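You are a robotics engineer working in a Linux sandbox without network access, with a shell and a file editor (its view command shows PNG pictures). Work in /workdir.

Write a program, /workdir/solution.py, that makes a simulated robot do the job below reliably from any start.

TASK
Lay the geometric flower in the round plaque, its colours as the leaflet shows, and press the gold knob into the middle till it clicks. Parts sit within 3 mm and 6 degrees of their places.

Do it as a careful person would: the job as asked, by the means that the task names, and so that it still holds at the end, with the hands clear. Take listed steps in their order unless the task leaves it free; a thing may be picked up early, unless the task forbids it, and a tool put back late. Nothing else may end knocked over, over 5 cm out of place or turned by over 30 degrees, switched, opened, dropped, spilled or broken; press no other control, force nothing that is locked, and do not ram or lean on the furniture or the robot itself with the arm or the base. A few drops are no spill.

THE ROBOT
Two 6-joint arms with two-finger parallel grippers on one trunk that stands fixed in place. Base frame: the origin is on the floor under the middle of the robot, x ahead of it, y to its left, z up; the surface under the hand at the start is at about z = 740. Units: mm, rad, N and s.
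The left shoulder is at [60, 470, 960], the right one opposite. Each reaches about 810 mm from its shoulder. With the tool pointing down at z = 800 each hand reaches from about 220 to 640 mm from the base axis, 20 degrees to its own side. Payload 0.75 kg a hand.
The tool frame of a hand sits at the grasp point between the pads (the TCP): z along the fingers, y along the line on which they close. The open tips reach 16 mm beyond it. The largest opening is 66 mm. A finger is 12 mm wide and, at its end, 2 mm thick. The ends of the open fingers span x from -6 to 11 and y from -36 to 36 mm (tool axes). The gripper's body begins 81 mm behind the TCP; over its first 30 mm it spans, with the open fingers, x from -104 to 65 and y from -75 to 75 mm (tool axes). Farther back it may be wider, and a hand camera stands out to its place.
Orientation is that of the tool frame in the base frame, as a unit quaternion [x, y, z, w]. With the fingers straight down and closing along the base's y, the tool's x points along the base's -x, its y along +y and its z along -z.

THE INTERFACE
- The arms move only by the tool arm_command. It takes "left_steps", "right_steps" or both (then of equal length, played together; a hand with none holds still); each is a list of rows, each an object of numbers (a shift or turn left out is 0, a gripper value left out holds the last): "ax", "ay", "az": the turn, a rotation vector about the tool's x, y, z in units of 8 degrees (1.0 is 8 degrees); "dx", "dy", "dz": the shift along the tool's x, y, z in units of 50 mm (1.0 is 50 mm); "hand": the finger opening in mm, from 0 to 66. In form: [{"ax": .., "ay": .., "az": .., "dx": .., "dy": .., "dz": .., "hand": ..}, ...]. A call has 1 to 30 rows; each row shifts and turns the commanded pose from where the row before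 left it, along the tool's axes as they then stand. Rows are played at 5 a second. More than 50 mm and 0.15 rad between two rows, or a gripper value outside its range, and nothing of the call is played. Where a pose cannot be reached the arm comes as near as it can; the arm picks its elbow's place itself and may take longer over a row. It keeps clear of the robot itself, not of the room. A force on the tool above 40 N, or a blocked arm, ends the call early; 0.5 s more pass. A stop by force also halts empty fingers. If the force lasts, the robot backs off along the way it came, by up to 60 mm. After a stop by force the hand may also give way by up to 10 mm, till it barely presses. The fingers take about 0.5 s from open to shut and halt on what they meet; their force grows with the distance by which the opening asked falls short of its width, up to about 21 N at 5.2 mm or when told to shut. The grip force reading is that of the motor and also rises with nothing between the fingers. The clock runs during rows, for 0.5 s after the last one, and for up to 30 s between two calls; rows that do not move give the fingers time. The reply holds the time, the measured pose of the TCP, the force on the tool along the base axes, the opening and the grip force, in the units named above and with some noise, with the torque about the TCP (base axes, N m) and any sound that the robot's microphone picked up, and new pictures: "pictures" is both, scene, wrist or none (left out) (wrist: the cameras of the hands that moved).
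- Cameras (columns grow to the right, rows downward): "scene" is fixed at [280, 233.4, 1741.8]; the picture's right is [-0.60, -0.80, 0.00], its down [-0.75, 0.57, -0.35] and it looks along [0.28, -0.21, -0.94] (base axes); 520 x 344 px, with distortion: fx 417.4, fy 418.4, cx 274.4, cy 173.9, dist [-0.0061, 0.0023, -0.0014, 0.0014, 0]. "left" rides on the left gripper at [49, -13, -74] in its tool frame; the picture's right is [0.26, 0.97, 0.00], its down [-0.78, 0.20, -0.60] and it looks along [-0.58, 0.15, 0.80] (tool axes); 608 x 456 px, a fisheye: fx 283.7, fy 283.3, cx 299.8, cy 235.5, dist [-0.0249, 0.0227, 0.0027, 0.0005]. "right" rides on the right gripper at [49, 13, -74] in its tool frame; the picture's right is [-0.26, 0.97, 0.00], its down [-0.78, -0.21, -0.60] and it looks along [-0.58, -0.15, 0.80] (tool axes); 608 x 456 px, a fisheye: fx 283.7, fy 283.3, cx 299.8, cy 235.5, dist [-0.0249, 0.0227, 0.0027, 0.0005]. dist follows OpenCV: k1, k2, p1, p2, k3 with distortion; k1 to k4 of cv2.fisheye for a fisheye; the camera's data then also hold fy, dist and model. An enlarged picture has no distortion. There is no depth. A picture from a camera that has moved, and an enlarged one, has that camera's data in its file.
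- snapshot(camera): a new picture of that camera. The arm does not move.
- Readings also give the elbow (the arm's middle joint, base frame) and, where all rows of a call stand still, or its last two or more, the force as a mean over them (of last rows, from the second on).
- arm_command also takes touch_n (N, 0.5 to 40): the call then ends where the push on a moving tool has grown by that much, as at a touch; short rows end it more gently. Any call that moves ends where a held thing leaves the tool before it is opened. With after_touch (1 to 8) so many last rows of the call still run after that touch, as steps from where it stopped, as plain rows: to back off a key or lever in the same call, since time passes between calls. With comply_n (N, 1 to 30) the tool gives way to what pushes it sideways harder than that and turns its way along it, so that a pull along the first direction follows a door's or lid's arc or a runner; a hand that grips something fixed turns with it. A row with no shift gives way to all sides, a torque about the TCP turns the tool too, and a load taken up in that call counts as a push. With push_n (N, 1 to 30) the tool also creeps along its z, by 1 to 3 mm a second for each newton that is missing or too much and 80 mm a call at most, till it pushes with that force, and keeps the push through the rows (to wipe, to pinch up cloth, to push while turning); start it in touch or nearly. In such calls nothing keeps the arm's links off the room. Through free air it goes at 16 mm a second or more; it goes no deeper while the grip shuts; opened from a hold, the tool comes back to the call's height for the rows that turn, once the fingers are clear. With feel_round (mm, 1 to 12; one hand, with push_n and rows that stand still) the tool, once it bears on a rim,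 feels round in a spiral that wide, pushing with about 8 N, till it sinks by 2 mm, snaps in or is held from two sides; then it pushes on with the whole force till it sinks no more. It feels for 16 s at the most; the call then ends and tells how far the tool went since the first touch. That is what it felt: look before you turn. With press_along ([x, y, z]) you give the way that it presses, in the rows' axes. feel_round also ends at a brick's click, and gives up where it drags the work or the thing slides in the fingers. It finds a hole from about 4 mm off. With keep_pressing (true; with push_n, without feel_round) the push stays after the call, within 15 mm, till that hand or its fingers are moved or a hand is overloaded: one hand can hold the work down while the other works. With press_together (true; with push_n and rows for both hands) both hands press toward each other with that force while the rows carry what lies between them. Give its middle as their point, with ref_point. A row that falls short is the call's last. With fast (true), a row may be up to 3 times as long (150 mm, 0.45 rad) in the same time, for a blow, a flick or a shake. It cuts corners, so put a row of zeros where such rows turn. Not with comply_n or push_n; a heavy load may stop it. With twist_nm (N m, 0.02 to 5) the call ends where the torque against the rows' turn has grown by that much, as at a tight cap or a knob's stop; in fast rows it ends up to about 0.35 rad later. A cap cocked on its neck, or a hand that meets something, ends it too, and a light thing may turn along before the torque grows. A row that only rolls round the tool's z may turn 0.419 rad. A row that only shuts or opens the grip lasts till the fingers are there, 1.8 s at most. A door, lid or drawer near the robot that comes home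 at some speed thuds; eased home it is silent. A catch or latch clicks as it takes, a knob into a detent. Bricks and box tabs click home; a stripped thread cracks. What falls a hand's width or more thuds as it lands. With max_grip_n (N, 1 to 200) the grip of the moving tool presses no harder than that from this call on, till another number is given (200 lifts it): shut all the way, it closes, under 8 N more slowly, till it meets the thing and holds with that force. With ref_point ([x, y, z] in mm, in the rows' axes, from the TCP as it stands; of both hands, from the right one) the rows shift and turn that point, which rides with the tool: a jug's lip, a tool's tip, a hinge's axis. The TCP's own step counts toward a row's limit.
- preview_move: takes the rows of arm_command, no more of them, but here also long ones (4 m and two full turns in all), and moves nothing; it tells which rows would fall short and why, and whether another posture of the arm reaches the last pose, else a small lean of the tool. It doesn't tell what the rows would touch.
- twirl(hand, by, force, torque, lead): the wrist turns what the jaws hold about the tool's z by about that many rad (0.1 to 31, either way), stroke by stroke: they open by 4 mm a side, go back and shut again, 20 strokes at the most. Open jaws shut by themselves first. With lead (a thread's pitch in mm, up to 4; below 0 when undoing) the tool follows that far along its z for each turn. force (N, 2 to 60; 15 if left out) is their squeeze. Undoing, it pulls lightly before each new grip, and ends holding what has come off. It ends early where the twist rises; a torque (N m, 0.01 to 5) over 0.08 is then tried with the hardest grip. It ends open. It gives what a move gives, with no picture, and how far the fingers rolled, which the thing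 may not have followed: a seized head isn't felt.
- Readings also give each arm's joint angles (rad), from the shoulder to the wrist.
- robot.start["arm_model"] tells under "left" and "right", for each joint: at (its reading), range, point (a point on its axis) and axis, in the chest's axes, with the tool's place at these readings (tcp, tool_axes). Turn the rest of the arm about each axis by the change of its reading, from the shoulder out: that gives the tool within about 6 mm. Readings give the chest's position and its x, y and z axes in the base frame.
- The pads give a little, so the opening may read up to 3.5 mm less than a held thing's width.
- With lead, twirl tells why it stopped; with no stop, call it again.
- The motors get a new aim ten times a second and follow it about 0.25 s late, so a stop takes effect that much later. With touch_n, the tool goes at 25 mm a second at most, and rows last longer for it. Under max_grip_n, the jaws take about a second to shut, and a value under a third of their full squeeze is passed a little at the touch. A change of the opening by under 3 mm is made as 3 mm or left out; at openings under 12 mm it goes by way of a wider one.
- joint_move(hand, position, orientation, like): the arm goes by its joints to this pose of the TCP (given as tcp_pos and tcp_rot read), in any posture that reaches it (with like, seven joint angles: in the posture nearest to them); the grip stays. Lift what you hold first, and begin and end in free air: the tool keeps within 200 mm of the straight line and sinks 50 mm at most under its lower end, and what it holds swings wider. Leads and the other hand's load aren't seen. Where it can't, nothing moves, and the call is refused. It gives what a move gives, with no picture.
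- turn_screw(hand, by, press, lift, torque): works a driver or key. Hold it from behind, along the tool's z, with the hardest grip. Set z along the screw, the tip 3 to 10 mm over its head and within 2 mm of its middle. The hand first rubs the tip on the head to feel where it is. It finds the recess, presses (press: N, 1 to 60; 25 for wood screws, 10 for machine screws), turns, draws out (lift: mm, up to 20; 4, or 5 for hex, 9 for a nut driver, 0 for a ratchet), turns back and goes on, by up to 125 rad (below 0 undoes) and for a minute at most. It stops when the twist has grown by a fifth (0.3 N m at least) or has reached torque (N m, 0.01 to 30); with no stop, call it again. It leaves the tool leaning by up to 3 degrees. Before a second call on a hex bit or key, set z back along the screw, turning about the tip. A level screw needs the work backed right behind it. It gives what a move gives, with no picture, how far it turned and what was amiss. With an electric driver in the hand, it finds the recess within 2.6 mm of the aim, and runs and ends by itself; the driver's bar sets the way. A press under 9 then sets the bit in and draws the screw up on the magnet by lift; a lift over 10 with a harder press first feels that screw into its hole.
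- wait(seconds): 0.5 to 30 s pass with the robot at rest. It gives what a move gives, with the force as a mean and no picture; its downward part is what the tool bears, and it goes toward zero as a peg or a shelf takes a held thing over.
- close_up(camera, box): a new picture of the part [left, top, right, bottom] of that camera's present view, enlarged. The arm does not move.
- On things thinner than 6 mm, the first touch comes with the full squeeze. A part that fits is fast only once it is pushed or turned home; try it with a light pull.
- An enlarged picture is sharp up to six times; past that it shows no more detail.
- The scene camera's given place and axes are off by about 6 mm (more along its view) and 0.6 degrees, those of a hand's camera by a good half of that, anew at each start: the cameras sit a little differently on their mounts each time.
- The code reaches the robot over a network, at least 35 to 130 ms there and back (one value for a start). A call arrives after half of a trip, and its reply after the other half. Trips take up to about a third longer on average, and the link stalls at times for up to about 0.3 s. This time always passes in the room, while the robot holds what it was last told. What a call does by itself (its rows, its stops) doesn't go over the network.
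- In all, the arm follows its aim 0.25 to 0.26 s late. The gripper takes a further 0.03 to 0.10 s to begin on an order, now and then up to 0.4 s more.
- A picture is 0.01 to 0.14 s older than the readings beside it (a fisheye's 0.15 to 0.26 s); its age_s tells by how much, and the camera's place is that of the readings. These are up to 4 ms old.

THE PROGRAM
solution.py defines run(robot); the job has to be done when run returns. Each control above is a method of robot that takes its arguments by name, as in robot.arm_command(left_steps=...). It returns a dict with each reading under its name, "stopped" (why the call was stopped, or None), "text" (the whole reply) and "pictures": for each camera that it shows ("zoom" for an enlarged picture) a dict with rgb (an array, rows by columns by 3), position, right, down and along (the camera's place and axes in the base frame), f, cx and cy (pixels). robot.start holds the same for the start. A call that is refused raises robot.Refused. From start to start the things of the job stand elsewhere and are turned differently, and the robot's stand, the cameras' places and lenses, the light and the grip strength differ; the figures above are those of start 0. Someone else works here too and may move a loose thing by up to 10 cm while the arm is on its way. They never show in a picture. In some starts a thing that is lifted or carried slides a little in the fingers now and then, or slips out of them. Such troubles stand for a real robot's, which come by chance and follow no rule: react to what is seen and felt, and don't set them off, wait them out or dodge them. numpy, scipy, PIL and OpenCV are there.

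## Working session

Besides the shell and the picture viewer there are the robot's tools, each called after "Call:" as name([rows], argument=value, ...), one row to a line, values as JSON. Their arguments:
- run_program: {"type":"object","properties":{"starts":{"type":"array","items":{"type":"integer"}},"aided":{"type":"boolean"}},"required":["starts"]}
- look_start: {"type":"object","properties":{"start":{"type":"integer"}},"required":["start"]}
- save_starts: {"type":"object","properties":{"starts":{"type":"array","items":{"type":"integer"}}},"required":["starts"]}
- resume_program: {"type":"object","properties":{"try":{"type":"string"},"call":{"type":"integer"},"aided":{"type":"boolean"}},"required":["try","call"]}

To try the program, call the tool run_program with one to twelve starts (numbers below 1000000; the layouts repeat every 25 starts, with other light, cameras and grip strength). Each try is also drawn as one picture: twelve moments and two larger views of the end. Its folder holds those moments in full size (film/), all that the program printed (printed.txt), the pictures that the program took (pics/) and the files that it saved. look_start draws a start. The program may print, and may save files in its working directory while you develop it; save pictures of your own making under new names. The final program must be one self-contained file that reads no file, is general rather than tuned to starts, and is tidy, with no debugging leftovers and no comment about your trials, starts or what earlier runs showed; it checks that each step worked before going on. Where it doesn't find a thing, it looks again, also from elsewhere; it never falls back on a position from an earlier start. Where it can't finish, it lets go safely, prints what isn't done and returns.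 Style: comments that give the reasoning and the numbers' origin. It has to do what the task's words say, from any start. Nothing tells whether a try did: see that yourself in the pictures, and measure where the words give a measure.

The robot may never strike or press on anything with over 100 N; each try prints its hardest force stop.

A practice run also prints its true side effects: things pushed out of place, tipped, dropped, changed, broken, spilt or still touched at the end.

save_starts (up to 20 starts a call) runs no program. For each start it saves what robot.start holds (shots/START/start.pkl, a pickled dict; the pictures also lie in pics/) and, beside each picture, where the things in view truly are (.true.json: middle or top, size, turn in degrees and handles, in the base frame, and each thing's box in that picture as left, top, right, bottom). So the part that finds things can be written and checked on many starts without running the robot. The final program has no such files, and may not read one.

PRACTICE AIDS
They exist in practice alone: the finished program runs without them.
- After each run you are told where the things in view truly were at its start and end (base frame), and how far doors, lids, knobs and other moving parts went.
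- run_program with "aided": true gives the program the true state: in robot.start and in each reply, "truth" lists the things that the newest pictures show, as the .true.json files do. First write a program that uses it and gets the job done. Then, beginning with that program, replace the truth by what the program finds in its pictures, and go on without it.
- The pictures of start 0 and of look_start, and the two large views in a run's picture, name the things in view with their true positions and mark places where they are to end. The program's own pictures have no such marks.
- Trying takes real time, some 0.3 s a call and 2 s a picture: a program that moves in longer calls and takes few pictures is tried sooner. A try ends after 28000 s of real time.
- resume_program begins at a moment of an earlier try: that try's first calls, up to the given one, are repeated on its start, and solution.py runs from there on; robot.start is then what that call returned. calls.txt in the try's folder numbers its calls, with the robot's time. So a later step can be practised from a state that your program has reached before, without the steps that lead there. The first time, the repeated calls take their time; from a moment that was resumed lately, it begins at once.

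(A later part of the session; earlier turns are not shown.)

View /workdir/runs/080_start197/film.png

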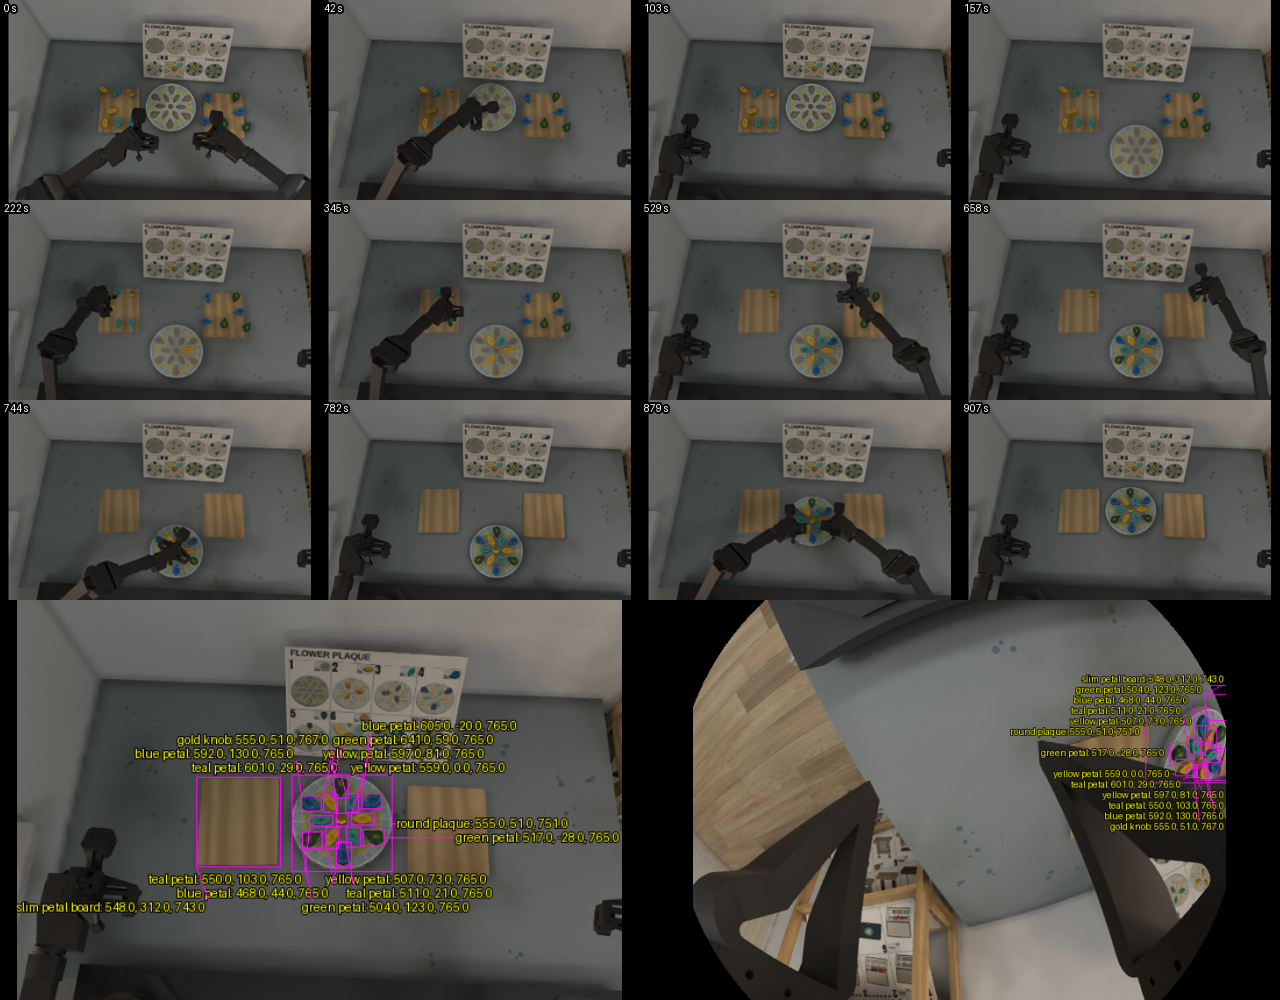

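```bash
cd /workdir; sed -n 900,1400p solution.py
```

```text
    @property
    def lag(self):
        return self.read.p - self.aim.p

    @property
    def rests(self):
        """Whether something bears the hand; in free air, friction shows as no more than 7 N upward."""
        return self.force[2] > 9

    def route(self, start, end, step):
        """Poses on a straight line; the roll is blended against the arm's plane, so never through its stop.

        Where the rolling hand would come within 15 mm of the stand, and nearer than at both ends, the line bows away.
        """
        roll = self.roll(start)
        rolled = self.roll(end) - roll
        lean = turn_vector(swing(start.R[:, 2], end.R[:, 2]))
        swung = wrap(self.bearing(self.wrist(end)) - self.bearing(self.wrist(start))) + rolled
        count = math.ceil(max(1, np.linalg.norm(end.p - start.p) / step, math.hypot(swung, *lean) / 0.115))
        poses, room = [], min(15, stand_room(start), stand_room(end))
        for s in np.arange(1, count + 1) / count:
            p, fingers = start.p + s * (end.p - start.p), turn(s * lean) @ start.R[:, 2]
            pose = Pose(tool_axes(self.bearing(p - self.hand * fingers) + roll + s * rolled, fingers), p)
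            poses.append(pose.shifted((EX + EZ) * max(0, room - stand_room(pose))))
        return poses

    def rows(self, aims):
        """Rows of arm_command that lead through these aims, one a row unless that passes 50 mm or 0.15 rad."""
        rows, last = [], self.aim
        for aim in aims:
            step = last.inv() @ aim
            spin = turn_vector(step.R)
            parts = math.ceil(max(1, np.linalg.norm(spin) / 0.145, np.linalg.norm(step.p) / 48))
            for k in range(parts):
                values = np.r_[turn(-spin * k / parts) @ step.p / 50, np.degrees(spin) / 8] / parts
                rows.append(dict(zip(("dx", "dy", "dz", "ax", "ay", "az"), map(float, values))))
            last = aim
        return rows

    def move(self, pose, step=35, grip=None, rest=0):
        """Send the aim to a pose, for moves in free air where a centimetre does not matter."""
        play({self: self.route(self.aim, self.reading(pose), step)}, grip, rest)
        if rest:
            self.learn_sag(1)

    def steer(self, *poses, force=None, step=8, grip=None):
        """Bring the tool itself, not just its aim, through these poses; force is what it shall push with there.

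        The force comes from the joints' own give, so the tool moves on by force / stiffness if nothing holds it.
        """
        reads, aims, slack = [self.read], [], self.slack
        for pose in poses:
            reads += self.route(reads[-1], self.reading(pose), step)
        for last, read in zip(reads, reads[1:]):
            # A joint that has to turn by more than a milliradian is dragged to the far side of its band.
            slack = np.clip(slack - self.joint_changes(last, read) / 0.001, -1, 1)
            bend = 0 if force is None else self.jacobian(read)[:3].T @ force / STIFFNESS
            aims.append(self.bent(read, bend - self.sag - slack * self.dead_band(read)))
        play({self: aims}, grip, rest=3)
        if force is None and not self.rests:
            self.learn_sag(0.6)

    def reset_aim(self, aim):
        """Set the aim to a known pose nearby, in free air, with a move by the joints.

        Rows only add to the aim, and what a row falls short by, told or not, would stay in it for good.
        """
        self.take(self.link.call("joint_move", hand=self.side, position=aim.p.tolist(), like=list(self.angles),
                                 orientation=Rotation.from_matrix(aim.R).as_quat().tolist()))
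        self.aim, self.sag = aim, np.zeros(6)

    def learn_sag(self, weight):
        """In free air, what friction does not explain of the lag is sag; 0.05 rad is more than any payload makes."""
        sag = self.joint_changes(self.aim, self.read) - self.slack * self.dead_band(self.read)
        self.sag += weight * (sag / max(1, abs(sag).max() / 0.05) - self.sag)

    @property
    def adrift(self):
        """Whether the sag stays near that limit: the aim is then not where it is taken to be."""
        return abs(self.sag).max() > 0.04

    def feel_down(self, most):
        """After a move downward, go on down till the hand stops following; False if it met nothing.

        The arm gives by 1 mm for 2.3 N, so steps of 4 mm end with a push of 6 to 15 N.
        A hand that is held back with less than 4 N only sticks in its joints' friction.
        """
        for _ in range(math.ceil(most / 4)):
            height = self.read.p[2]
            play({self: [self.aim.shifted(-4 * EZ)]}, rest=3)
            if height - self.read.p[2] < 1.5 and self.force[2] > 4:
                return True
        return False

    def set_grip(self, width):
        play({self: []}, min(66, width), rest=2)

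    def clasp(self):
        """Shut the fingers with 5 N, then with full force: at once, that would shoot away a part that they miss."""
        for force in (5, 200):
            play({self: []}, 0, rest=2, max_grip_n=force)

    def look(self, box=None):
        """A picture of the hand's camera; its pose is the true one as far as it is known."""
        picture = self.link.picture(self.side, box, self.white)
        picture.read = picture.pose @ self.mount.inv()
        picture.tool = self.true(picture.read)
        picture.pose = picture.tool @ self.camera_mount(self.errors)
        return picture


def play(moves, grip=None, rest=0, may_retreat=True, **options):
    """Send one arm or both through their aims; rest rows of standing still let them catch up."""
    rows = {arm: arm.rows(aims) for arm, aims in moves.items()}
    count = max(map(len, rows.values())) + rest
    for arm_rows in rows.values():
        arm_rows += [{"dx": 0.0} for _ in range(count - len(arm_rows))]
        if grip is not None:
            arm_rows[0]["hand"] = float(grip)
    link, lags = next(iter(moves)).link, {arm: arm.lag for arm in moves}
    for k in range(0, count, 30):
        reply = link.call("arm_command", **{arm.side + "_steps": rows[arm][k:k + 30] for arm in moves}, **options)
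        for arm in moves:
            arm.take(reply)
        if reply["stopped"] or "out of reach" in reply["text"]:
            # A stop sets the aim to where the hand is. A row that falls short leaves it about as far ahead as before.
            for arm in moves:
                arm.aim = arm.read if reply["stopped"] else arm.read.shifted(-lags[arm])
            if may_retreat and len(moves) == 1 and not reply["stopped"]:
                # At a joint's stop the least correction would fall short again, so the hand is drawn back off it.
                backward = {arm: [arm.aim @ Pose(p=-EZ * way) for way in (12, 24)] for arm in moves}
                play(backward, rest=2, may_retreat=False)
            raise Trouble(reply["stopped"] or "a hand fell short of its way")
    for arm, aims in moves.items():
        for aim in aims:
            arm.slack = np.clip(arm.slack - arm.joint_changes(arm.aim, aim) / arm.dead_band(aim), -1, 1)
            arm.aim = aim


TOUCH_OPENING = 20  # both fingertips fit on one tile, and the camera sees between them


def fit_errors(arm, views, plaque, touch=None):
    """Set the arm's errors so that all views agree on one plaque pose, and a fingertip lies on it at the touch.

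    The spreads follow the robot's data: a few degrees in all, a few millimetres, 0.4 degrees for the camera.
    A view of the plaque is good to 0.5 mm and 0.1 degrees; each one's largest miss is returned in these units.
    """
    spread = np.r_[[0.04] * 6, [6.0] * 3, 0.007, 0.007, 0.001, [3.0] * 3]

    def misses(errors):
        mount, out = arm.camera_mount(errors), []
        for read, seen in views:
            camera = arm.true(read, errors) @ mount
            expected = plaque @ seen.inv()
            out += [(camera.p - expected.p) / 0.5, turn_vector(camera.R @ expected.R.T) / 0.002]
        if touch:
            out.append([(mount @ touch).inv()(tip_corners(TOUCH_OPENING))[:, 2].min() / 0.1])
        return np.concatenate(out + [errors / spread])

    fit = least_squares(misses, arm.errors, x_scale=spread, loss="soft_l1", f_scale=2)
    arm.errors = fit.x
    return abs(fit.fun[:6 * len(views)]).reshape(-1, 6).max(1)


# Views of the plaque as (ahead, aside, height, roll, lean). The first is high, where large errors matter least.
# They differ in every joint, most of all in the roll, which tells the camera's mount from the wrist.
CALIBRATION_VIEWS = ((-30, 0, 180, 0, 0), (-40, 0, 120, 0.5, 0), (0, 60, 90, -2, 0), (20, 0, 80, 0, 0.25),
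                     (0, -60, 90, 2, 0), (-70, 0, 70, 0.6, -0.1), (0, 0, 70, -0.6, 0))


def calibrate(arm, plaque):
    """Find where the hand and its camera truly are, from several views of the plaque and one touch on it."""
    arm.errors = np.zeros(15)
    bearing = arm.bearing(plaque.p)
    out, side = level(bearing), level(bearing + math.pi / 2)
    middle = plaque.p - out * max(0, apart(plaque.p, arm.shoulder) - 545)  # as far out as the hand stays upright
    views, misses = [], []
    for ahead, aside, height, roll, lean in CALIBRATION_VIEWS:
        point = middle + ahead * out + aside * side + height * EZ
        point[0] = max(point[0], 300)
        arm.move(arm.reaching(point, bearing + roll, 0.03, lean), grip=66, rest=3)
        picture = arm.look()
        # Each view improves the errors, so that the next one needs less of a search.
        seen = see_plaque(picture, plaque, (25, 12, 0) if views else (75, 40, 20))
        if seen:
            if arm.white is None:
                arm.white = grout_white(picture, seen)
            views.append((picture.read, picture.pose.inv() @ seen))
            misses = fit_errors(arm, views, plaque)
    while len(views) > 5 and max(misses) > 4:
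        del views[np.argmax(misses)]
        misses = fit_errors(arm, views, plaque)
    if len(views) < 5 or max(misses) > 8:
        raise Trouble("the views of the plaque do not agree")
    # The views leave the fingertips' height open by about 7 mm, as the camera's mount is not exact.
    # They are set down on the olive ring, which has flat tiles 30 mm wide between the pockets.
    spots = [p for p in (plaque(89 * level(k * SIXTH)) for k in range(6)) if p[0] > 300]
    spot = min(spots, key=lambda p: apart(p, arm.shoulder))
    top = arm.tips_at(spot, heading(plaque.p - spot), 0.1)
    arm.steer(top.shifted(EZ * 35), top.shifted(EZ * 10), step=15, grip=TOUCH_OPENING)
    if not arm.feel_down(28):
        raise Trouble("the fingers did not touch the plaque")
    picture = arm.look()
    seen = see_plaque(picture, plaque, (0, 10))
    if seen is None:
        raise Trouble("the plaque is not where it was seen")
    arm.move(top.shifted(EZ * 70), grip=66)
    fit_errors(arm, views, plaque, touch=picture.pose.inv() @ seen)


# ---------------------------------------------------------------- The view from above

# The stretch of table in which things are looked for: all that the arms can reach.
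WORK_X = (215, 810)
BOARD_Z = TABLE_Z + 5  # parts lie on boards 6 mm thick, or half off them


class SceneCamera:
    """The fixed camera. Its given pose is put right once, by the plaque lying level on the table."""

    def __init__(self, link):
        self.link, self.fix, self.is_fixed, self.white = link, Pose(), False, None
        self.whole = Picture(link.start["pictures"]["scene"])

    def look(self, points=None):
        """The whole view, or the part around these points enlarged."""
        box = None
        if points is not None:
            uv = self.whole.pixels((self.fix @ self.whole.pose).inv()(points))
            size = np.array(self.whole.rgb.shape[1::-1])
            low = np.clip(uv.min(0), 0, size - 40)
            box = np.r_[low, np.clip(uv.max(0), low + 40, size)]
        picture = self.link.picture("scene", box, self.white)
        picture.pose = self.fix @ picture.pose
        return picture

    def area(self, xs, ys):
        return self.look(np.array([(x, y, TABLE_Z + 14) for x in xs for y in ys]))

    def plaque(self, yaw, filled):
        """The plaque's pose, with a yaw near this one, and an enlarged picture of it; or None."""
        rough = search_plaque(self.look(), PLAQUE_Z, np.array([250, 700]), np.array([-280, 320]), yaw, filled)
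        picture = self.area(*(rough.p[k] + np.array([-135, 135]) for k in (0, 1)))
        pose, agree = fit_plaque(picture, picture.pose.inv() @ rough, (6, 5, 4, 4, 2.5, 1.5, 0.8, 0.6))
        seen = picture.pose @ pose
        eye = picture.pose.p
        # The camera's errors make up to 3 % of its distance; the leaflet's print would seem over twice as far.
        if agree < AGREE_PLENTY or seen.tilt > 0.1 or abs(seen.p[2] - PLAQUE_Z) > 0.1 * np.linalg.norm(seen.p - eye):
            return None
        # The plaque lies level, so its tilt is the camera's own, and the view is turned back by that.
        # The distance is the least certain: the plaque is slid along the view to its known height.
        view = (np.eye(3) if self.is_fixed else swing(seen.R[:, 2], EZ)) @ (seen.p - eye)
        plaque = flattened(Pose(seen.R, eye + view * (PLAQUE_Z - eye[2]) / view[2]))
        if not self.is_fixed:
            picture.white = self.white = grout_white(picture, seen)
            self.fix, self.is_fixed = plaque @ seen.inv() @ self.fix, True
        # In the picture handed on, the plaque lies exactly at the pose that is reported.
        picture.pose = plaque @ pose.inv()
        return plaque, picture

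    def parts(self):
        """All parts in view, as (kind, rough pose), best first, from three enlarged and overlapping strips."""
        found = []
        for middle in (-370, 0, 370):
            ys = middle - 230, middle + 230
            picture = self.area(WORK_X, ys)
            for petal in PETALS:
                found += spot_parts(picture, petal.colour, WORK_X, ys, BOARD_Z)
        parts = []
        for kind, pose, _ in sorted(found, key=lambda f: -f[2]):
            if all(apart(pose.p, other.p) > SAME_PLACE for _, other in parts):
                parts.append((kind, pose))
        return parts

    def wood(self, plaque):
        """Points of the boards, which are redder and less blue than the table."""
        picture = self.look()
        view = TopView(picture, picture.pose.inv() @ Pose.flat(0, 0, BOARD_Z), (230, 730), (-480, 560), 5.0)
        r, g, b = np.moveaxis(np.log(view.rgb / self.white + 0.04), -1, 0)
        off_plaque = np.linalg.norm(view.xy - plaque.p[:2], axis=2) > PLAQUE_RADIUS + 8
        mask = ((r - g > 0.06) & (b - g < -0.12) & off_plaque).astype(np.uint8)
        return view.xy[cv2.morphologyEx(mask, cv2.MORPH_OPEN, np.ones((4, 4))) > 0]


def parking_poses(arm, eye):
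    """Folded poses of an arm, first those that hide least of the work from the eye."""
    work = np.array([[530, 330], [530, 110], [530, -110], [530, -330], [370, 0]])

    def hidden(pose):
        elbow = arm.joints(pose)[2][0]
        points = np.array([pose.p, pose([-104, 0, -95]), arm.wrist(pose), (elbow + arm.wrist(pose)) / 2, elbow])
        shadow = eye + (points - eye) * (eye[2] - TABLE_Z) / np.maximum(eye[2] - points[:, 2:], 1)
        return np.maximum(0, 300 - np.linalg.norm(shadow[:, None, :2] - work, axis=2)).sum()

    bearings = -arm.sign * np.radians([0, 25, 50, 70])
    return sorted((Pose(tool_axes(b), arm.shoulder + 220 * level(b) + EZ * 80) for b in bearings), key=hidden)


# The leaflet leans against the wall behind the work. This plane only serves to undo the slant of the view:
# the flower is searched for all over it. Its print is 93 mm across, the plaque 248.
LEAFLET_X, LEAFLET_Z, LEAFLET_LEAN = 808.0, 873.0, 0.56
PAGE_X, PAGE_Y = (-190, 60), (-340, 340)
PRINT_SCALE = 93 / 248


def leaflet_plane(y, yaw=0.0):
    """A frame on the page, with x up the page: the print lies in it as the plaque lies before the robot."""
    return Pose(turn(EZ * yaw) @ turn(EY * (LEAFLET_LEAN - math.pi / 2)), (LEAFLET_X, y, LEAFLET_Z))


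def printed_flower(yaw, pitch):
    """How dark the finished flower is printed: white paper, pale mosaic, strong parts."""
    scale = PRINT_SCALE / pitch
    half = int(1.06 * PLAQUE_RADIUS * scale)
    image = np.zeros((2 * half + 1, 2 * half + 1), np.uint8)
    cv2.circle(image, (half, half), round(PLAQUE_RADIUS * scale), 80, -1, cv2.LINE_AA)
    for outline, place in POCKETS:
        corners = (Pose.flat(0, 0, 0, yaw) @ place)(lifted(outline))[:, :2] * scale + half
        cv2.fillConvexPoly(image, np.int32(16 * corners), 200, cv2.LINE_AA, 4)
    return image.astype(np.float32)


def read_flower(picture, y, pitch=1.5):
    """The leaflet's finished flower as its turn and the kind of part in each pocket, or None."""
    matches = []
    for leaflet_yaw in np.arange(-5, 6) * 0.05:
        view = TopView(picture, picture.pose.inv() @ leaflet_plane(y, leaflet_yaw), PAGE_X, PAGE_Y, pitch)
        dark = -np.log(view.rgb.min(2) + 8)
        for yaw in np.arange(12) * SIXTH / 12:
            drawn = printed_flower(yaw, pitch)
            _, score, _, corner = cv2.minMaxLoc(cv2.matchTemplate(dark, drawn, cv2.TM_CCOEFF_NORMED))
            matches.append((score, view, yaw, np.add(corner, len(drawn) // 2)))
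    score, view, yaw, middle = max(matches, key=lambda match: match[0])
    spots = Pose.flat(*middle, 0, yaw)([place.p * PRINT_SCALE / pitch for _, place in POCKETS[:12]])
    colours = np.array([cv2.getRectSubPix(view.rgb, (3, 3), (x, y)).mean((0, 1)) for x, y, _ in spots])
    kinds = []
    for ring, (first, second) in ((colours[:6], (YELLOW, TEAL)), (colours[6:], (BLUE, GREEN))):
        likeness = colour_contrast(ring, first.colour) - colour_contrast(ring, second.colour)
        ranked = np.sort(likeness)
        # There are three parts of each colour, so the ring has to fall into two clear threes.
        if score < 0.5 or ranked[3] - ranked[2] < max(0.3, 0.4 * np.ptp(ranked)):
            return None
        kinds += [first if value > ranked[2] else second for value in likeness]
    return yaw, kinds + [KNOB]


# ---------------------------------------------------------------- Ways to take a part and to put it in

# The fingertips end this far over a part's bottom, so they stay 3.5 mm over the plaque when it is in its pocket.
TIP_HEIGHT = POCKET_DEPTH + 3.5
PAD = tip_corners(0).mean(0) - 5 * EZ  # the middle of what a pad then covers of the part, in the tool's frame
# Points of an open finger, from its pad outward: it tapers from 9 mm to 3 mm over its last 26 mm.
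FINGER = np.array([(x, y, z) for x in (-7, 2, 11) for z, thick in ((16, 3), (8, 5), (0, 7), (-10, 9))
                   for y in (0, thick)], float)
DISC = Kind("plaque", None, regular(PLAQUE_RADIUS, 48), 48, PLAQUE_HEIGHT)  # as it stands in the fingers' way


def grasp_pose(flip, pitch):
    """The tool in a part's frame: pads in the middle of its flats, leaning along its length.

    A lean lowers a corner of the fingertips. They rise to make up for it, up to 3.5 mm under the part's top.
    """
    R = turn(EY * pitch) @ tool_axes(flip)
    dip = ((FINGERTIP - tip_corners(0)) @ R[2]).max()
    return Pose(R, [-R[0] @ PAD, 0, min(TIP_HEIGHT + dip, PART_HEIGHT - 3.5) - R[2] @ FINGERTIP])


def fingers_height(hold):
    """How far the fingertips' lowest corner is over a held part's bottom, and so how deep the part can be set."""
    return hold(tip_corners(0))[:, 2].min()


class Grasp:
    """A way to take a part: the tool in the part's frame as it comes, and once the pads have squared the part.

    twist and roll are what the pads have to square; gap is the room beside each open finger.
    The cost is 0 for an upright, square grasp with 8 mm of room, and about 3 for one that is just tolerable.
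    """

    def __init__(self, kind, flip, pitch, yaw, twist, roll, gap):
        self.key, self.lengthwise = (flip, pitch), yaw != 0 and not kind.round
        square = grasp_pose(flip, pitch)
        # A pointed end that misses the pad shoots the part away, so the pads reach 4 mm past the points.
        turned = Pose(turn(EZ * yaw)) @ square @ Pose(p=4 * EZ * self.lengthwise)
        self.hold = square if kind.round else turned
        self.can_seat = not self.lengthwise and fingers_height(square) > POCKET_DEPTH + 1
        extent = (lifted(kind.outline) @ turn(EZ * (yaw + twist)))[:, 1]
        self.opening = min(66.0, np.ptp(extent) + 2 * gap)
        middle = level(yaw + twist + math.pi / 2) * (extent.max() + extent.min()) / 2
        R = turn(EZ * (yaw + twist)) @ turn(EX * roll) @ square.R
        self.approach = Pose(R, turned(FINGERTIP) + middle - R @ FINGERTIP)
        self.cost = 3 * pitch ** 2 + 4 * abs(twist) + 7 * abs(roll) + 0.15 * (8 - gap)
        self.cost += self.lengthwise * (3 + 10 * abs(twist))


@functools.lru_cache(maxsize=None)
def all_grasps(kind):
    """Cheapest first. A petal turns square between closing pads from 20 degrees off.

    Its pointed ends give no such hold: taken lengthwise, it is only carried to a better place. Lengthwise and
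    askew it may turn in the pads, which is the last resort for one that lies against the plaque's rim.
    """
    flips, pitches = (0, math.pi), np.radians(np.arange(-56, 57, 4))
    if kind is KNOB:
        # The camera is kept 25 degrees or more off the knob's axis, so that the rim shows how it is held.
        ways, flips, pitches = [(yaw, 0, 0) for yaw in np.arange(18) * math.pi / 9], (0,), pitches[pitches < 0.1]
    else:
        ways = ([(0, twist, roll) for twist in (0, -0.17, 0.17, -0.35, 0.35) for roll in (0, -0.17, 0.17)]
                + [(math.pi / 2, 0, roll) for roll in (0, -0.12, 0.12)]
                + [(math.pi / 2, twist, 0) for twist in (-0.17, 0.17, -0.35, 0.35)])
    choices = itertools.product(flips, pitches, ways, (8, 4.5))
    return sorted((Grasp(kind, flip, pitch, *way, gap) for flip, pitch, way, gap in choices), key=lambda g: g.cost)


def body_is_clear(tool, top):
    return tool(GRIPPER_BODY)[:, 2].min() > top


def body_keeps_off(tool, plaque, parts):
    """Whether the hand's body, where it is too low to pass over them, stays beside the plaque and these parts."""
    body = tool(GRIPPER_BODY)
    return all(apart(point, plaque.p) > PLAQUE_RADIUS + 30 and all(apart(point, pose.p) > 60 for _, pose in parts)
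               for point in body[body[:, 2] < PLAQUE_Z + 20])


def finger_room(tool, opening, parts):
    """Least sideways distance between the open fingers and these parts."""
    points = tool(np.vstack([(FINGER + [0, opening / 2, 0]) * [1, side, 1] for side in (-1, 1)]))
    room = 99.0
    for kind, pose in parts:
        local = pose.inv()(points)
        local = local[local[:, 2] < kind.height + 4]
        room = ((local[:, None, :2] - kind.outline) * kind.normals).sum(2).max(1).min(initial=room)
    return room


class Seat:
    """A part's way into a pocket: pointed end first, like a foot into a shoe. nose is that end's side of x.

    The pocket leaves 0.5 mm a side, and the arm comes to rest about 1 mm from where it is sent. But held
    back by 4 mm, a dipped point has over 2 mm of room a side; pushed forward, it is centred by the pocket's
    corner, and as the part comes level its sides follow.
    """

    def __init__(self, kind, index, yaw, nose):
        self.index, self.nose = index, nose
        self.place = POCKETS[index][1] @ Pose.flat(0, 0, 0, yaw)
        self.length = (kind.outline[:, 0] * nose).max()
        # With the point 4.5 mm deep, the part's widest place then meets the rim.
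        self.tilt = min(0.15, 4.5 / (self.length + 5))
        self.back = 3.0 if kind.round else 4.0

    def pose(self, tilt, back, depth):
        """The part in the plaque's frame, with these shares of the tilt and the way back, and its point so deep."""
        point = [self.nose * (self.length - self.back * back), 0, -depth]
        tipped = Pose(turn(EY * self.nose * self.tilt * tilt), point)
        return self.place @ tipped @ Pose(p=[-self.nose * self.length, 0, 0])


def all_seats(kind, index):
    """The knob may go in at each sixth of a turn: the fingers then stand between the petals' points."""
    if kind.turns == 1:
        return [Seat(kind, index, 0, -1)]
    turns = 6 if kind is KNOB else 2
    return [Seat(kind, index, k * 2 * math.pi / turns, nose) for k in range(turns) for nose in (-1, 1)]


def strain(arm, tool):
    """The cost of a nearly straight elbow, with which the arm follows its aim badly."""
    return 0.02 * max(0, arm.stretch(tool) - 570)


def best_seat(arm, plaque, seats, hold):
    """The seat that a part, held like this, can be brought into with the hand most upright; or None."""
    best, least = None, math.inf
    for seat in seats:
        tools = [plaque @ seat.pose(*stage) @ hold for stage in ((1, 1, 3), (0, 0, POCKET_DEPTH))]
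        cost = max(math.pi - tool.tilt + strain(arm, tool) for tool in tools) + 0.05 * abs(arm.roll(tools[1]))
        if cost < least and all(body_is_clear(tool, PLAQUE_Z + 20) and arm.reaches(tool, 0.06) for tool in tools):
            best, least = seat, cost
    return best


def choose_grasp(arm, kind, pose, others, plaque, seats, botched):
    """The cheapest grasp, whether it leads straight into a seat (else the part is laid down nearer), and its cost.

    botched are the tool poses of grasps that failed. After two alike, the fingers close along another line.
    """
    leads, best = {}, (None, False, 99.0)
    neighbours = [(other, place) for other, place in others if apart(place.p, pose.p) < 90]
    disc = [(DISC, plaque.shifted(-EZ * PLAQUE_HEIGHT))] if apart(pose.p, plaque.p) > PLAQUE_RADIUS else []
    for grasp in all_grasps(kind):
        if grasp.cost >= best[2]:
            break
        tool = pose @ grasp.approach
        if not (body_is_clear(tool, BOARD_Z + 7) and arm.reaches(tool, 0.01)):
            continue
        # The last 15 mm of reach take the shoulder near its stop, or the hand's body below the parts' tops.
        easy = body_is_clear(tool, TABLE_Z + 28) and arm.reaches(tool, 0.03)
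        if not body_keeps_off(tool, plaque, [] if easy else others):
```

```bash
cd /workdir/runs; python3 - <<'EOF'
import os,re
for s in (190,197,198):
    d=f'080_start{s}'
    L=[l.split() for l in open(d+'/calls.txt') if l[0].isdigit()]
    # full surveys: snapshot, close_up, close_up, close_up, close_up
    names=[l[3] for l in L]
    idx=[i for i in range(len(L)-4) if names[i]=='snapshot' and names[i+1:i+5]==['close_up']*4]
    print(s,[(L[i][0],L[i][1]) for i in idx])
    print(sorted(os.listdir(d+'/pics'))[:12]); print(sorted(os.listdir(d+'/film')))
EOF
```

```text
190 [('9', '9.4')]
['000_left.json', '000_left.png', '000_right.json', '000_right.png', '000_scene.json', '000_scene.png', '008_scene.json', '008_scene.png', '009_zoom.json', '009_zoom.png', '010_scene.json', '010_scene.png']
['00_0s.png', '01_41s.png', '02_102s.png', '03_139s.png', '04_207s.png', '05_327s.png', '06_507s.png', '07_584s.png', '08_722s.png', '09_800s.png', '10_823s.png', '11_894s.png']
197 [('9', '9.7')]
['000_left.json', '000_left.png', '000_right.json', '000_right.png', '000_scene.json', '000_scene.png', '008_scene.json', '008_scene.png', '009_zoom.json', '009_zoom.png', '010_scene.json', '010_scene.png']
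['00_0s.png', '01_42s.png', '02_103s.png', '03_157s.png', '04_222s.png', '05_345s.png', '06_529s.png', '07_658s.png', '08_744s.png', '09_782s.png', '10_879s.png', '11_907s.png']
198 [('9', '9.9')]
['000_left.json', '000_left.png', '000_right.json', '000_right.png', '000_scene.json', '000_scene.png', '008_scene.json', '008_scene.png', '009_zoom.json', '009_zoom.png', '010_scene.json', '010_scene.png']
['00_0s.png', '01_42s.png', '02_100s.png', '03_154s.png', '04_219s.png', '05_435s.png', '06_492s.png', '07_677s.png', '08_765s.png', '09_786s.png', '10_910s.png', '11_911s.png']
```

```bash
cd /workdir; sed -n 1400,1850p solution.py
```

```text
        if not body_keeps_off(tool, plaque, [] if easy else others):
            continue
        if grasp.can_seat and grasp.key not in leads:
            leads[grasp.key] = best_seat(arm, plaque, seats, grasp.hold) is not None
        direct = grasp.can_seat and leads[grasp.key]
        # A finger that comes too near nudges a part aside, but comes to rest on the heavy plaque.
        squeeze = sum(weight * max(0, 4 - finger_room(tool, grasp.opening, things))
                      for weight, things in ((0.6, neighbours), (1.5, disc)))
        alike = sum(apart(tool.p, old.p) < SAME_PLACE and abs(tool.R[:, 1] @ old.R[:, 1]) > 0.85 for old in botched)
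        cost = grasp.cost + 3 * (not direct) + 3 * (not easy) + strain(arm, tool) + squeeze + 3.5 * alike
        if cost < best[2]:
            best = grasp, direct, cost
    return best


# ---------------------------------------------------------------- What is known of the table

# At this height of the fingertips, a held part passes 13 mm over one that lies loose on the plaque.
CARRY_Z = PLAQUE_Z + 38
# A hand can grasp up to 735 mm from its shoulder, and the view from above is some 15 mm off.
# What shows beyond that is print on the leaflet.
GRASP_REACH = 750


def raised(pose, z):
    """A tool pose moved straight up or down so that its fingertips are at this height."""
    return pose.shifted(EZ * (z - pose(FINGERTIP)[2]))


class Table:
    """The arms, the cameras, and what is known of the things on the table."""

    def __init__(self, robot):
        self.link = Link(robot)
        self.arms = self.left, self.right = Arm(self.link, "left"), Arm(self.link, "right")
        self.scene = SceneCamera(self.link)
        self.parked = {}  # arm: which of its parking poses it is in
        self.plaque = self.home = self.goal = None  # where the plaque is, was found, and is worked on
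        self.pattern = []  # the kind of part that belongs in each pocket
        self.seated = set()  # the pockets in which the right part has been seen
        self.unsure = set()  # the pockets that a hand's camera has yet to look at
        self.clicks_before_knob = math.inf
        self.upside_down = False  # whether the part that is being taken is the knob with its foot up
        self.loose, self.wood = [], np.zeros((0, 2))
        self.missed, self.botched = [], []  # places from which a part could not be taken, and grasps that failed
        self.draws, self.drawn = 0, 0  # how often the plaque was to be drawn in, and was
        self.stale = True  # whether things may have moved since the last look from above

    @property
    def clicked(self):
        """Whether a click was heard since the knob came to its hole."""
        return self.link.clicks > self.clicks_before_knob

    def pocket(self, index):
        return self.plaque @ POCKETS[index][1]

    def open_pockets(self, kind):
        return [k for k, wanted in enumerate(self.pattern) if wanted is kind and k not in self.seated]

    def is_laid(self, kind, pose):
        """Whether what was seen is a laid part. Something of another colour in its place has fallen onto it."""
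        return any(self.pattern[k].colour == kind.colour and apart(pose.p, self.pocket(k).p) < SAME_PLACE / 2
                   for k in self.seated)

    def known_parts(self):
        return self.loose + [(self.pattern[k].sunk, self.pocket(k)) for k in self.seated]

    def support(self, point):
        """Height of what a loose part lies on, to within 6 mm."""
        return PLAQUE_Z - 2 if apart(point, self.plaque.p) < PLAQUE_RADIUS else BOARD_Z

    def other(self, arm):
        return self.right if arm is self.left else self.left

    def nearest_arm(self, point):
        return min(self.arms, key=lambda arm: apart(point, arm.shoulder))

    def distance(self, point):
        return apart(point, self.nearest_arm(point).shoulder)

    def lift(self, arm):
        if arm.pose(FINGERTIP)[2] < CARRY_Z - 4:
            arm.steer(raised(arm.pose, CARRY_Z), step=12)

    def let_go(self, arm):
        """Take the load off the arm, so that it doesn't spring aside, open a little, and rise."""
        if arm.pose(FINGERTIP)[2] < CARRY_Z - 4:
            arm.steer(arm.pose, force=NO_FORCE)
        if arm.width > 5:
            arm.set_grip(arm.width + 7)
        arm.load = None
        self.lift(arm)

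    def park(self, arm, choice=0):
        if self.parked.get(arm) == choice:
            return
        self.lift(arm)
        home = parking_poses(arm, self.scene.whole.pose.p)[choice]
        # Never lower than the start on the way: beside the table there may be furniture.
        above = home.shifted(EZ * max(0, arm.aim.p[2] - home.p[2]))
        play({arm: arm.route(arm.aim, above, 45) + [home]}, grip=66, rest=2)
        self.parked[arm] = choice
        arm.reset_aim(home)

    def fold(self):
        for arm in self.arms:
            if arm not in self.parked:
                self.park(arm)

    def unpark(self, arm):
        """Come forward high over the table's edge, clear of the robot's stand."""
        if self.parked.pop(arm, None) is not None:
            point = np.array([380, 0.6 * arm.shoulder[1], TABLE_Z + 200])
            arm.move(Pose(tool_axes(arm.bearing(point)), point), step=45, rest=2)

    def use(self, arm):
        """Clear the way for this arm. If its aim has drifted, parking puts that right first."""
        self.park(self.other(arm))
        if arm.adrift:
            self.park(arm)
        self.unpark(arm)
        return arm

    def travel(self, arm, pose, grip=None):
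        """Over everything on the table to a point above this pose."""
        self.lift(arm)
        arm.steer(raised(pose, max(pose(FINGERTIP)[2], CARRY_Z)), step=35, grip=grip)

    def lookouts(self):
        """Pictures from high above the table by the hands' cameras, for what the scene camera misses."""
        for arm in self.arms:
            for x, y in ((340, 110), (430, 330), (330, 290)):
                self.lift(self.use(arm))
                arm.move(arm.reaching(np.array([x, y * arm.sign, TABLE_Z + 210]), 0.0, 0.06), grip=66, rest=3)
                yield arm.look()

    def find_plaque(self):
        """The plaque and a picture of it: from above with the arms folded in several ways, else by a hand's camera."""
        yaw = self.plaque.yaw if self.plaque else 0.0
        for choice in range(4):
            for arm in self.arms:
                self.park(arm, choice)
            found = self.scene.plaque(yaw, self.seated)
            if found:
                return found
        for picture in self.lookouts():
            middle = Pose.flat(np.mean(WORK_X), picture.pose.p[1], PLAQUE_Z, yaw)
            seen = see_plaque(picture, middle, (np.ptp(WORK_X) / 2,), self.seated)
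            if seen:
                picture.pose = flattened(seen) @ seen.inv() @ picture.pose
                self.fold()
                if self.scene.white is None:
                    self.scene.white = grout_white(self.scene.look(), flattened(seen))
                return flattened(seen), picture
        raise Trouble("the plaque is not in sight")

    def survey(self):
        """Fold the arms away, find the plaque and the loose parts, and check the laid ones."""
        self.plaque, picture = self.find_plaque()
        self.wood, parts = self.scene.wood(self.plaque), self.scene.parts()
        # A folded arm may hide a pocket, so a laid part counts as gone only once a hand's camera misses it too.
        self.unsure |= {k for k in self.seated if not lies_in(picture, self.pattern[k], self.pocket(k))}
        for k in sorted(self.unsure, key=lambda k: self.pocket(k).p[1]):
            self.check_pocket(self.nearest_arm(self.pocket(k).p), k)
        self.fold()
        self.loose = []
        self.add_loose(parts, self.scene.whole.pose.p)
        self.stale = False

    def holds(self, arm, index):
        """Whether a pocket has its part. A look slantwise and across its length shows an end left on the rim."""
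        kind, place = self.pattern[index], self.pocket(index)
        if kind is KNOB and self.clicked:
            return True
        bearing = arm.bearing(place.p)
        yaw = bearing + wrap(place.yaw + math.pi / 2 - bearing, math.pi)
        above = arm.short_of(place.p - 45 * level(yaw) + EZ * (CARRY_Z - PLAQUE_Z))
        self.travel(self.use(arm), arm.tips_at(above, yaw, 0.03), 66)
        picture = arm.look()
        place = self.see_plaque(picture) @ POCKETS[index][1]
        # With one side on the hole's rim, the knob leans by 12 degrees or more.
        askew = kind.round and (place.inv() @ measure_part(picture, kind.sunk, place)[0]).tilt > 0.12
        return not askew and lies_in(picture, kind, place)

    def check_pocket(self, arm, index):
        if self.holds(arm, index):
            self.seated.add(index)
        else:
            self.seated.discard(index)
        self.unsure.discard(index)

    def align(self):
        """The shift that both arms' errors share is the scene camera's own, and is put right there."""
        shift = np.r_[np.mean([arm.errors[6:8] for arm in self.arms], 0), 0]
        for arm in self.arms:
            arm.errors[6:9] -= shift
        self.scene.fix, self.stale = self.scene.fix.shifted(-shift), True

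    def add_loose(self, parts, eye):
        """Note parts that were spotted as if on a board. On the plaque they are 15 mm higher, so nearer to the eye."""
        for kind, pose in parts:
            view = eye - pose(EZ * kind.height / 2)
            higher = pose.shifted(view * 15 / view[2])
            if apart(higher.p, self.plaque.p) < PLAQUE_RADIUS:
                pose = higher
            known = self.is_laid(kind, pose) or any(apart(pose.p, other.p) < SAME_PLACE for _, other in self.loose)
            if not known and self.distance(pose.p) < GRASP_REACH:
                self.loose.append((kind, pose))

    def measure(self, picture, kind, rough):
        """A petal on the plaque may have fallen into a pocket; what then shows of it fits clearly better."""
        pose, share = measure_part(picture, kind, rough)
        if not kind.round and self.support(rough.p) > BOARD_Z:
            upper, upper_share = measure_part(picture, kind.sunk, rough.shifted(EZ * POCKET_DEPTH))
            if upper_share > share + 0.1:
                return upper @ Pose(p=-EZ * POCKET_DEPTH), upper_share
        return pose, share

    def stood_level(self, picture, pose):
        """Upside down, the knob's outline tells its lean and distance badly: only the line of sight is kept."""
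        face = pose(EZ * PART_HEIGHT)
        view = picture.pose.p - face
        return Pose(p=face + view * (self.support(face) + KNOB_HEIGHT - face[2]) / view[2] - EZ * KNOB_HEIGHT)

    def find(self, picture, kind, rough, reach):
        """The pose of a part that is not on its side, within reach of a rough pose, by a hand's picture; or None.

        A right fit agrees on three quarters of the edge or more, a wrong one on less than half.
        """
        xs, ys = (rough.p[k] + np.array([-reach - 40, reach + 40]) for k in (0, 1))
        spotted = [pose for other, pose, _ in spot_parts(picture, kind.colour, xs, ys, self.support(rough.p))
                   if other is kind]
        best, most, enough = None, 0.55, 0.78 if kind.round else 0.87
        for pose in [rough] + sorted(spotted, key=lambda pose: apart(pose.p, rough.p)):
            # A fit that began far off may stop half way; a second one from there ends it.
            for _ in range(1 if kind.round else 2):
                # A part that was found where it was expected is not given up for a clearer one beside it.
                limit = SAME_PLACE if best and most > 0.7 else reach
                if most < enough and apart(pose.p, rough.p) < min(reach, limit):
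                    pose, share = self.measure(picture, kind, pose)
                    if kind is KNOB and share > 0.6 and not self.is_laid(kind, pose) and shows_foot(picture, pose):
                        self.upside_down = True
                        return self.stood_level(picture, pose)
                    # A free tilt lets a wrong fit match more edge, so it has to show more, unless it was seen before.
                    share -= 0.17 * (pose.tilt > 0.06 and (rough.inv() @ pose).tilt > min(0.1, pose.tilt / 2))
                    if share > most and pose.tilt < 0.6 and not self.is_laid(kind, pose):
                        best, most = pose, share
        return best

    def see_plaque(self, picture):
        """The plaque as this hand's picture has it. Used as it is, it cancels what is left of the arm's errors."""
        plaque = see_plaque(picture, self.plaque, (0, 25), self.seated)
        if plaque is None:
            raise Trouble("the plaque is not where it was seen")
        self.plaque = flattened(plaque)
        return plaque


# ---------------------------------------------------------------- Moving the plaque

def segment_distances(points, a, b):
    s = np.clip((points - a) @ (b - a) / ((b - a) @ (b - a) + 1e-9), 0, 1)
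    return np.linalg.norm(points - a - s[:, None] * (b - a), axis=1)


def working_place(table):
    """Where the plaque should lie for the arms to reach all pockets, with a free way there.

    At x = 362, as the arms read it, the hands that work at its near rim just keep clear of the robot's stand.
    """
    near = Pose(POINTING_DOWN, [362, 0, PLAQUE_Z])
    least = 2 * near.p[0] - np.mean([arm.reading(near).p[0] for arm in table.arms])
    obstacles = np.vstack([table.wood] + [pose(lifted(kind.outline))[:, :2] for kind, pose in table.loose])
    jobs = {(table.nearest_arm(pose.p), k) for kind, pose in table.loose for k in table.open_pockets(kind)}

    def reach(arm, pocket):
        """A hand can lean along a pocket's length, which adds 110 mm to its reach, but not across it."""
        return apart(pocket.p, arm.shoulder) - 110 * abs(math.cos(pocket.yaw - arm.bearing(pocket.p)))

    def cost(goal):
        gap = segment_distances(obstacles, table.plaque.p[:2], goal.p[:2]).min(initial=999) - PLAQUE_RADIUS
        return max((reach(arm, goal @ POCKETS[k][1]) for arm, k in jobs), default=0) + 2 * max(0, 14 - gap)

    return min((Pose.flat(least + x, y, PLAQUE_Z, table.plaque.yaw)
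                for x in range(0, 40, 6) for y in sorted(range(-60, 70, 5), key=abs)), key=cost)


def pushing_pose(arm, tips, drawing):
    """For drawing, the hands turn their narrow camera sides to each other; for pushing, the cameras face the plaque."""
    return arm.tips_at(tips, arm.sign * (1.1 if drawing else 0.1), 0.06)


def set_fingers(table, spots, drawing):
    """Lower each hand's closed fingertips at its spot in the plaque's frame.

    For drawing they go onto a pocket's floor, for pushing half way down the rim.
    """
    plaque = table.plaque
    for arm, spot in zip(table.arms, spots):
        table.unpark(arm)
        table.travel(arm, pushing_pose(arm, plaque(spot) + EZ * 50, drawing), grip=66)
    for arm, spot in zip(table.arms, spots):
        arm.steer(pushing_pose(arm, plaque(spot) + EZ * 28, drawing))
        seen = table.see_plaque(arm.look())
        if apart(seen.p, plaque.p) > 20:
            raise Trouble("the plaque has been moved")
        top = pushing_pose(arm, seen(spot), drawing)
        arm.steer(top.shifted(EZ * 16), grip=0)
        if drawing:
            arm.steer(top.shifted(-EZ * POCKET_DEPTH), force=-3 * EZ, step=5)
        else:
            arm.steer(top.shifted(-EZ * PLAQUE_HEIGHT / 2), force=NO_FORCE, step=5)
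        if arm.pose.p[2] > top.p[2] - POCKET_DEPTH / 2:
            raise Trouble("the fingers came down on the plaque's top")


def slide(table, goal, drawing):
    """Move the plaque to a goal with both hands' fingertips, against its friction of about 15 N.

    One arm alone is too soft across its plane for that; two brace each other. They still trail by
    centimetres, so each stroke adds what is missing. It ends early if a finger slips off or an arm is held back.
    """
    arms = table.arms

    def tips():
        return np.array([arm.pose(FINGERTIP) for arm in arms])

    starts = tips()
    ways = (goal @ table.plaque.inv())(starts) - starts
    ways += 10 * unit(ways)  # the room between the fingers and what they push on
    # Pushing runs along the arms' stiff planes, where long strokes would drive the force up to the robot's stop.
    stroke = 25 if drawing else 11
    length = np.linalg.norm(ways, axis=1).max()
    leans = [pushing_pose(arm, start, drawing).R for arm, start in zip(arms, starts)]
    for count in range(int(1.7 * length / stroke) + 6):
        now = tips()
        done, risen = ((now - starts) * ways).sum() / (ways * ways).sum() * length, (now - starts)[:, 2]
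        forces = np.array([arm.force for arm in arms])
        slipped = risen.max() > 7 or drawing and risen.min() < -7
        if done > length - 3 or slipped or max(np.linalg.norm(arm.lag) for arm in arms) > 62:
            break
        wanted = starts + ways * min(1, (done + stroke) / length)
        # The plaque fixes the distance between the hands, so they are moved as one rigid body.
        spin = wrap(heading(wanted[0] - wanted[1]) - heading(now[0] - now[1]))
        strokes = (wanted - now).mean(0) + 0.5 * spin * np.cross(EZ, now - now.mean(0))
        if drawing:
            # The first pull lifts upright fingers by 2 mm, and leaning ones ride up the pocket's wall as on a ramp.
            # To press them down any further would only add friction.
            strokes[:, 2] = [-(1 + 12 * (math.pi - arm.pose.tilt)) * (count < 2) for arm in arms]
        else:
            # The strokes shrink as the force nears the robot's stop at 40 N. An arm that pushes outward also
            # bears down, which adds to the plaque's friction: the aim rises to keep that near 5 N.
            strokes *= np.clip((36 - np.linalg.norm(forces, axis=1).max()) / 14, 0.3, 1)
            strokes[:, 2] = np.clip(0.25 * (forces[:, 2] - 5) - 0.3 * risen, -1.5, 2)
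        moves = {}
        for k, arm in enumerate(arms):
            lean = pushing_pose(arm, wanted[k], drawing).R
            change, leans[k] = turn_vector(lean @ leans[k].T), lean
            moves[arm] = [Pose(turn(s * change) @ arm.aim.R, arm.aim(FINGERTIP) + s * strokes[k]) @ Pose(p=-FINGERTIP)
                          for s in (1 / 3, 2 / 3, 1)]
        play(moves, rest=2)
    # The load is taken off before the fingers rise, or they would spring forward.
    play({arm: arm.route(arm.aim, arm.read.shifted(-3 * unit(way)), 15) for arm, way in zip(arms, ways)}, rest=2)
    play({arm: [arm.aim.shifted(EZ * z) for z in (15, 30, 45, 60)] for arm in arms})
    table.stale = True


def draw_in(table):
    """Draw the plaque to its working place by two empty outer pockets. True once it is there, or as near as it gets."""
    plaque = table.plaque
    if not table.drawn:
        table.home, table.goal = plaque, working_place(table)
    travel = table.goal.p - plaque.p
    spots = [POCKETS[k][1]([8, 0, 0]) for k in range(6, 12) if k not in table.seated]
    pairs = [(a, b) for a in spots for b in spots if (plaque(a) - plaque(b))[1] > 150]  # a hand is 150 mm wide
    # Each further draw gains less, so the goal widens.
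    there = np.linalg.norm(travel) < 15 + 10 * table.drawn and abs(wrap(plaque.yaw - table.goal.yaw)) < 0.3
    if there or not pairs or table.draws >= 6:
        return True
    table.draws += 1

    def cost(pair):
        """The arms pull best side by side and at about 530 mm from their shoulders."""
        points = plaque(pair) + travel / 2
        return sum(abs(apart(p, arm.shoulder) - 530) for p, arm in zip(points, table.arms)) + 0.3 * np.ptp(points[:, 0])

    set_fingers(table, min(pairs, key=cost), drawing=True)
    table.drawn += 1
    slide(table, table.goal, drawing=True)
    return False


def push_back(table):
    """Push the plaque back to where it was found. True once it is there, well within the task's 5 cm."""
    if table.home is None or apart(table.home.p, table.plaque.p) < 35:
        return True
    travel = table.home.p - table.plaque.p
    if abs(heading(travel)) > 1.2:
        raise Trouble("the plaque lies beside or beyond its place, where the hands cannot push it from")
    behind = math.pi + np.clip(0.6 * heading(travel), -0.3, 0.3) - table.plaque.yaw
    # At 50 degrees to each side the fingers cradle the disc, and each arm pushes along its stiff plane.
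    # They go farther round where the robot's stand leaves them no room there. The disc then rolls between them
    # and turns, so that push is only long enough to gain the room.
    for spread in np.radians([50, 56, 62, 68]):
        spots = [(PLAQUE_RADIUS + 14) * level(behind + side * spread) for side in (-1, 1)]
        if all(arm.reaches(Pose(tool_axes(arm.sign * 0.1), table.plaque(spot) - 6 * EX), 0.07)
               for arm, spot in zip(table.arms, spots)):
            break
        travel = unit(travel) * min(55, np.linalg.norm(travel))
    set_fingers(table, spots, drawing=False)
    slide(table, table.plaque.shifted(travel), drawing=False)
    return False


# ---------------------------------------------------------------- Laying the parts

BETWEEN_FINGERS = [170, 70, 430, 330]  # the box of a hand's picture that shows a held part


class Load:
    """A part in a hand: its pose in the tool's frame, where it lay, and whether it has run into something."""

    def __init__(self, kind, pose, origin):
        self.kind, self.pose, self.origin, self.bumped = kind, pose, origin, False
        self.put_downs = 0  # how often the hand has set out to lay it down


def is_holding(arm):
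    return arm.load is not None and arm.width > 10  # no part is thinner than 16 mm


def same_turn(kind, pose, yaw):
    """The same part, with its frame turned by its symmetry to lie nearest to this yaw."""
    off = wrap(yaw - pose.yaw)
    return pose @ Pose.flat(0, 0, 0, off if kind.round else off - wrap(off, 2 * math.pi / kind.turns))


def close_in(table, arm, kind, pose):
    """Plan a grasp and look again from 22 mm above it, which leaves little room for the arm's errors.

    Returns the part's pose, the grasp and its seat. If the part lies otherwise than it seemed, it plans once more.
    """
    for _ in range(2):
        grasp, seat = plan_grasp(table, arm, kind, pose)
        table.travel(arm, pose @ grasp.approach, 66)
        arm.steer((pose @ grasp.approach).shifted(EZ * 22), step=12)
        seen = table.find(arm.look(), kind, pose, 15)
        if seen is None:
            raise Trouble(f"a {kind.name} is not where it was seen")
        seen = same_turn(kind, seen, pose.yaw)
        if abs(wrap(seen.yaw - pose.yaw)) < 0.25:
```

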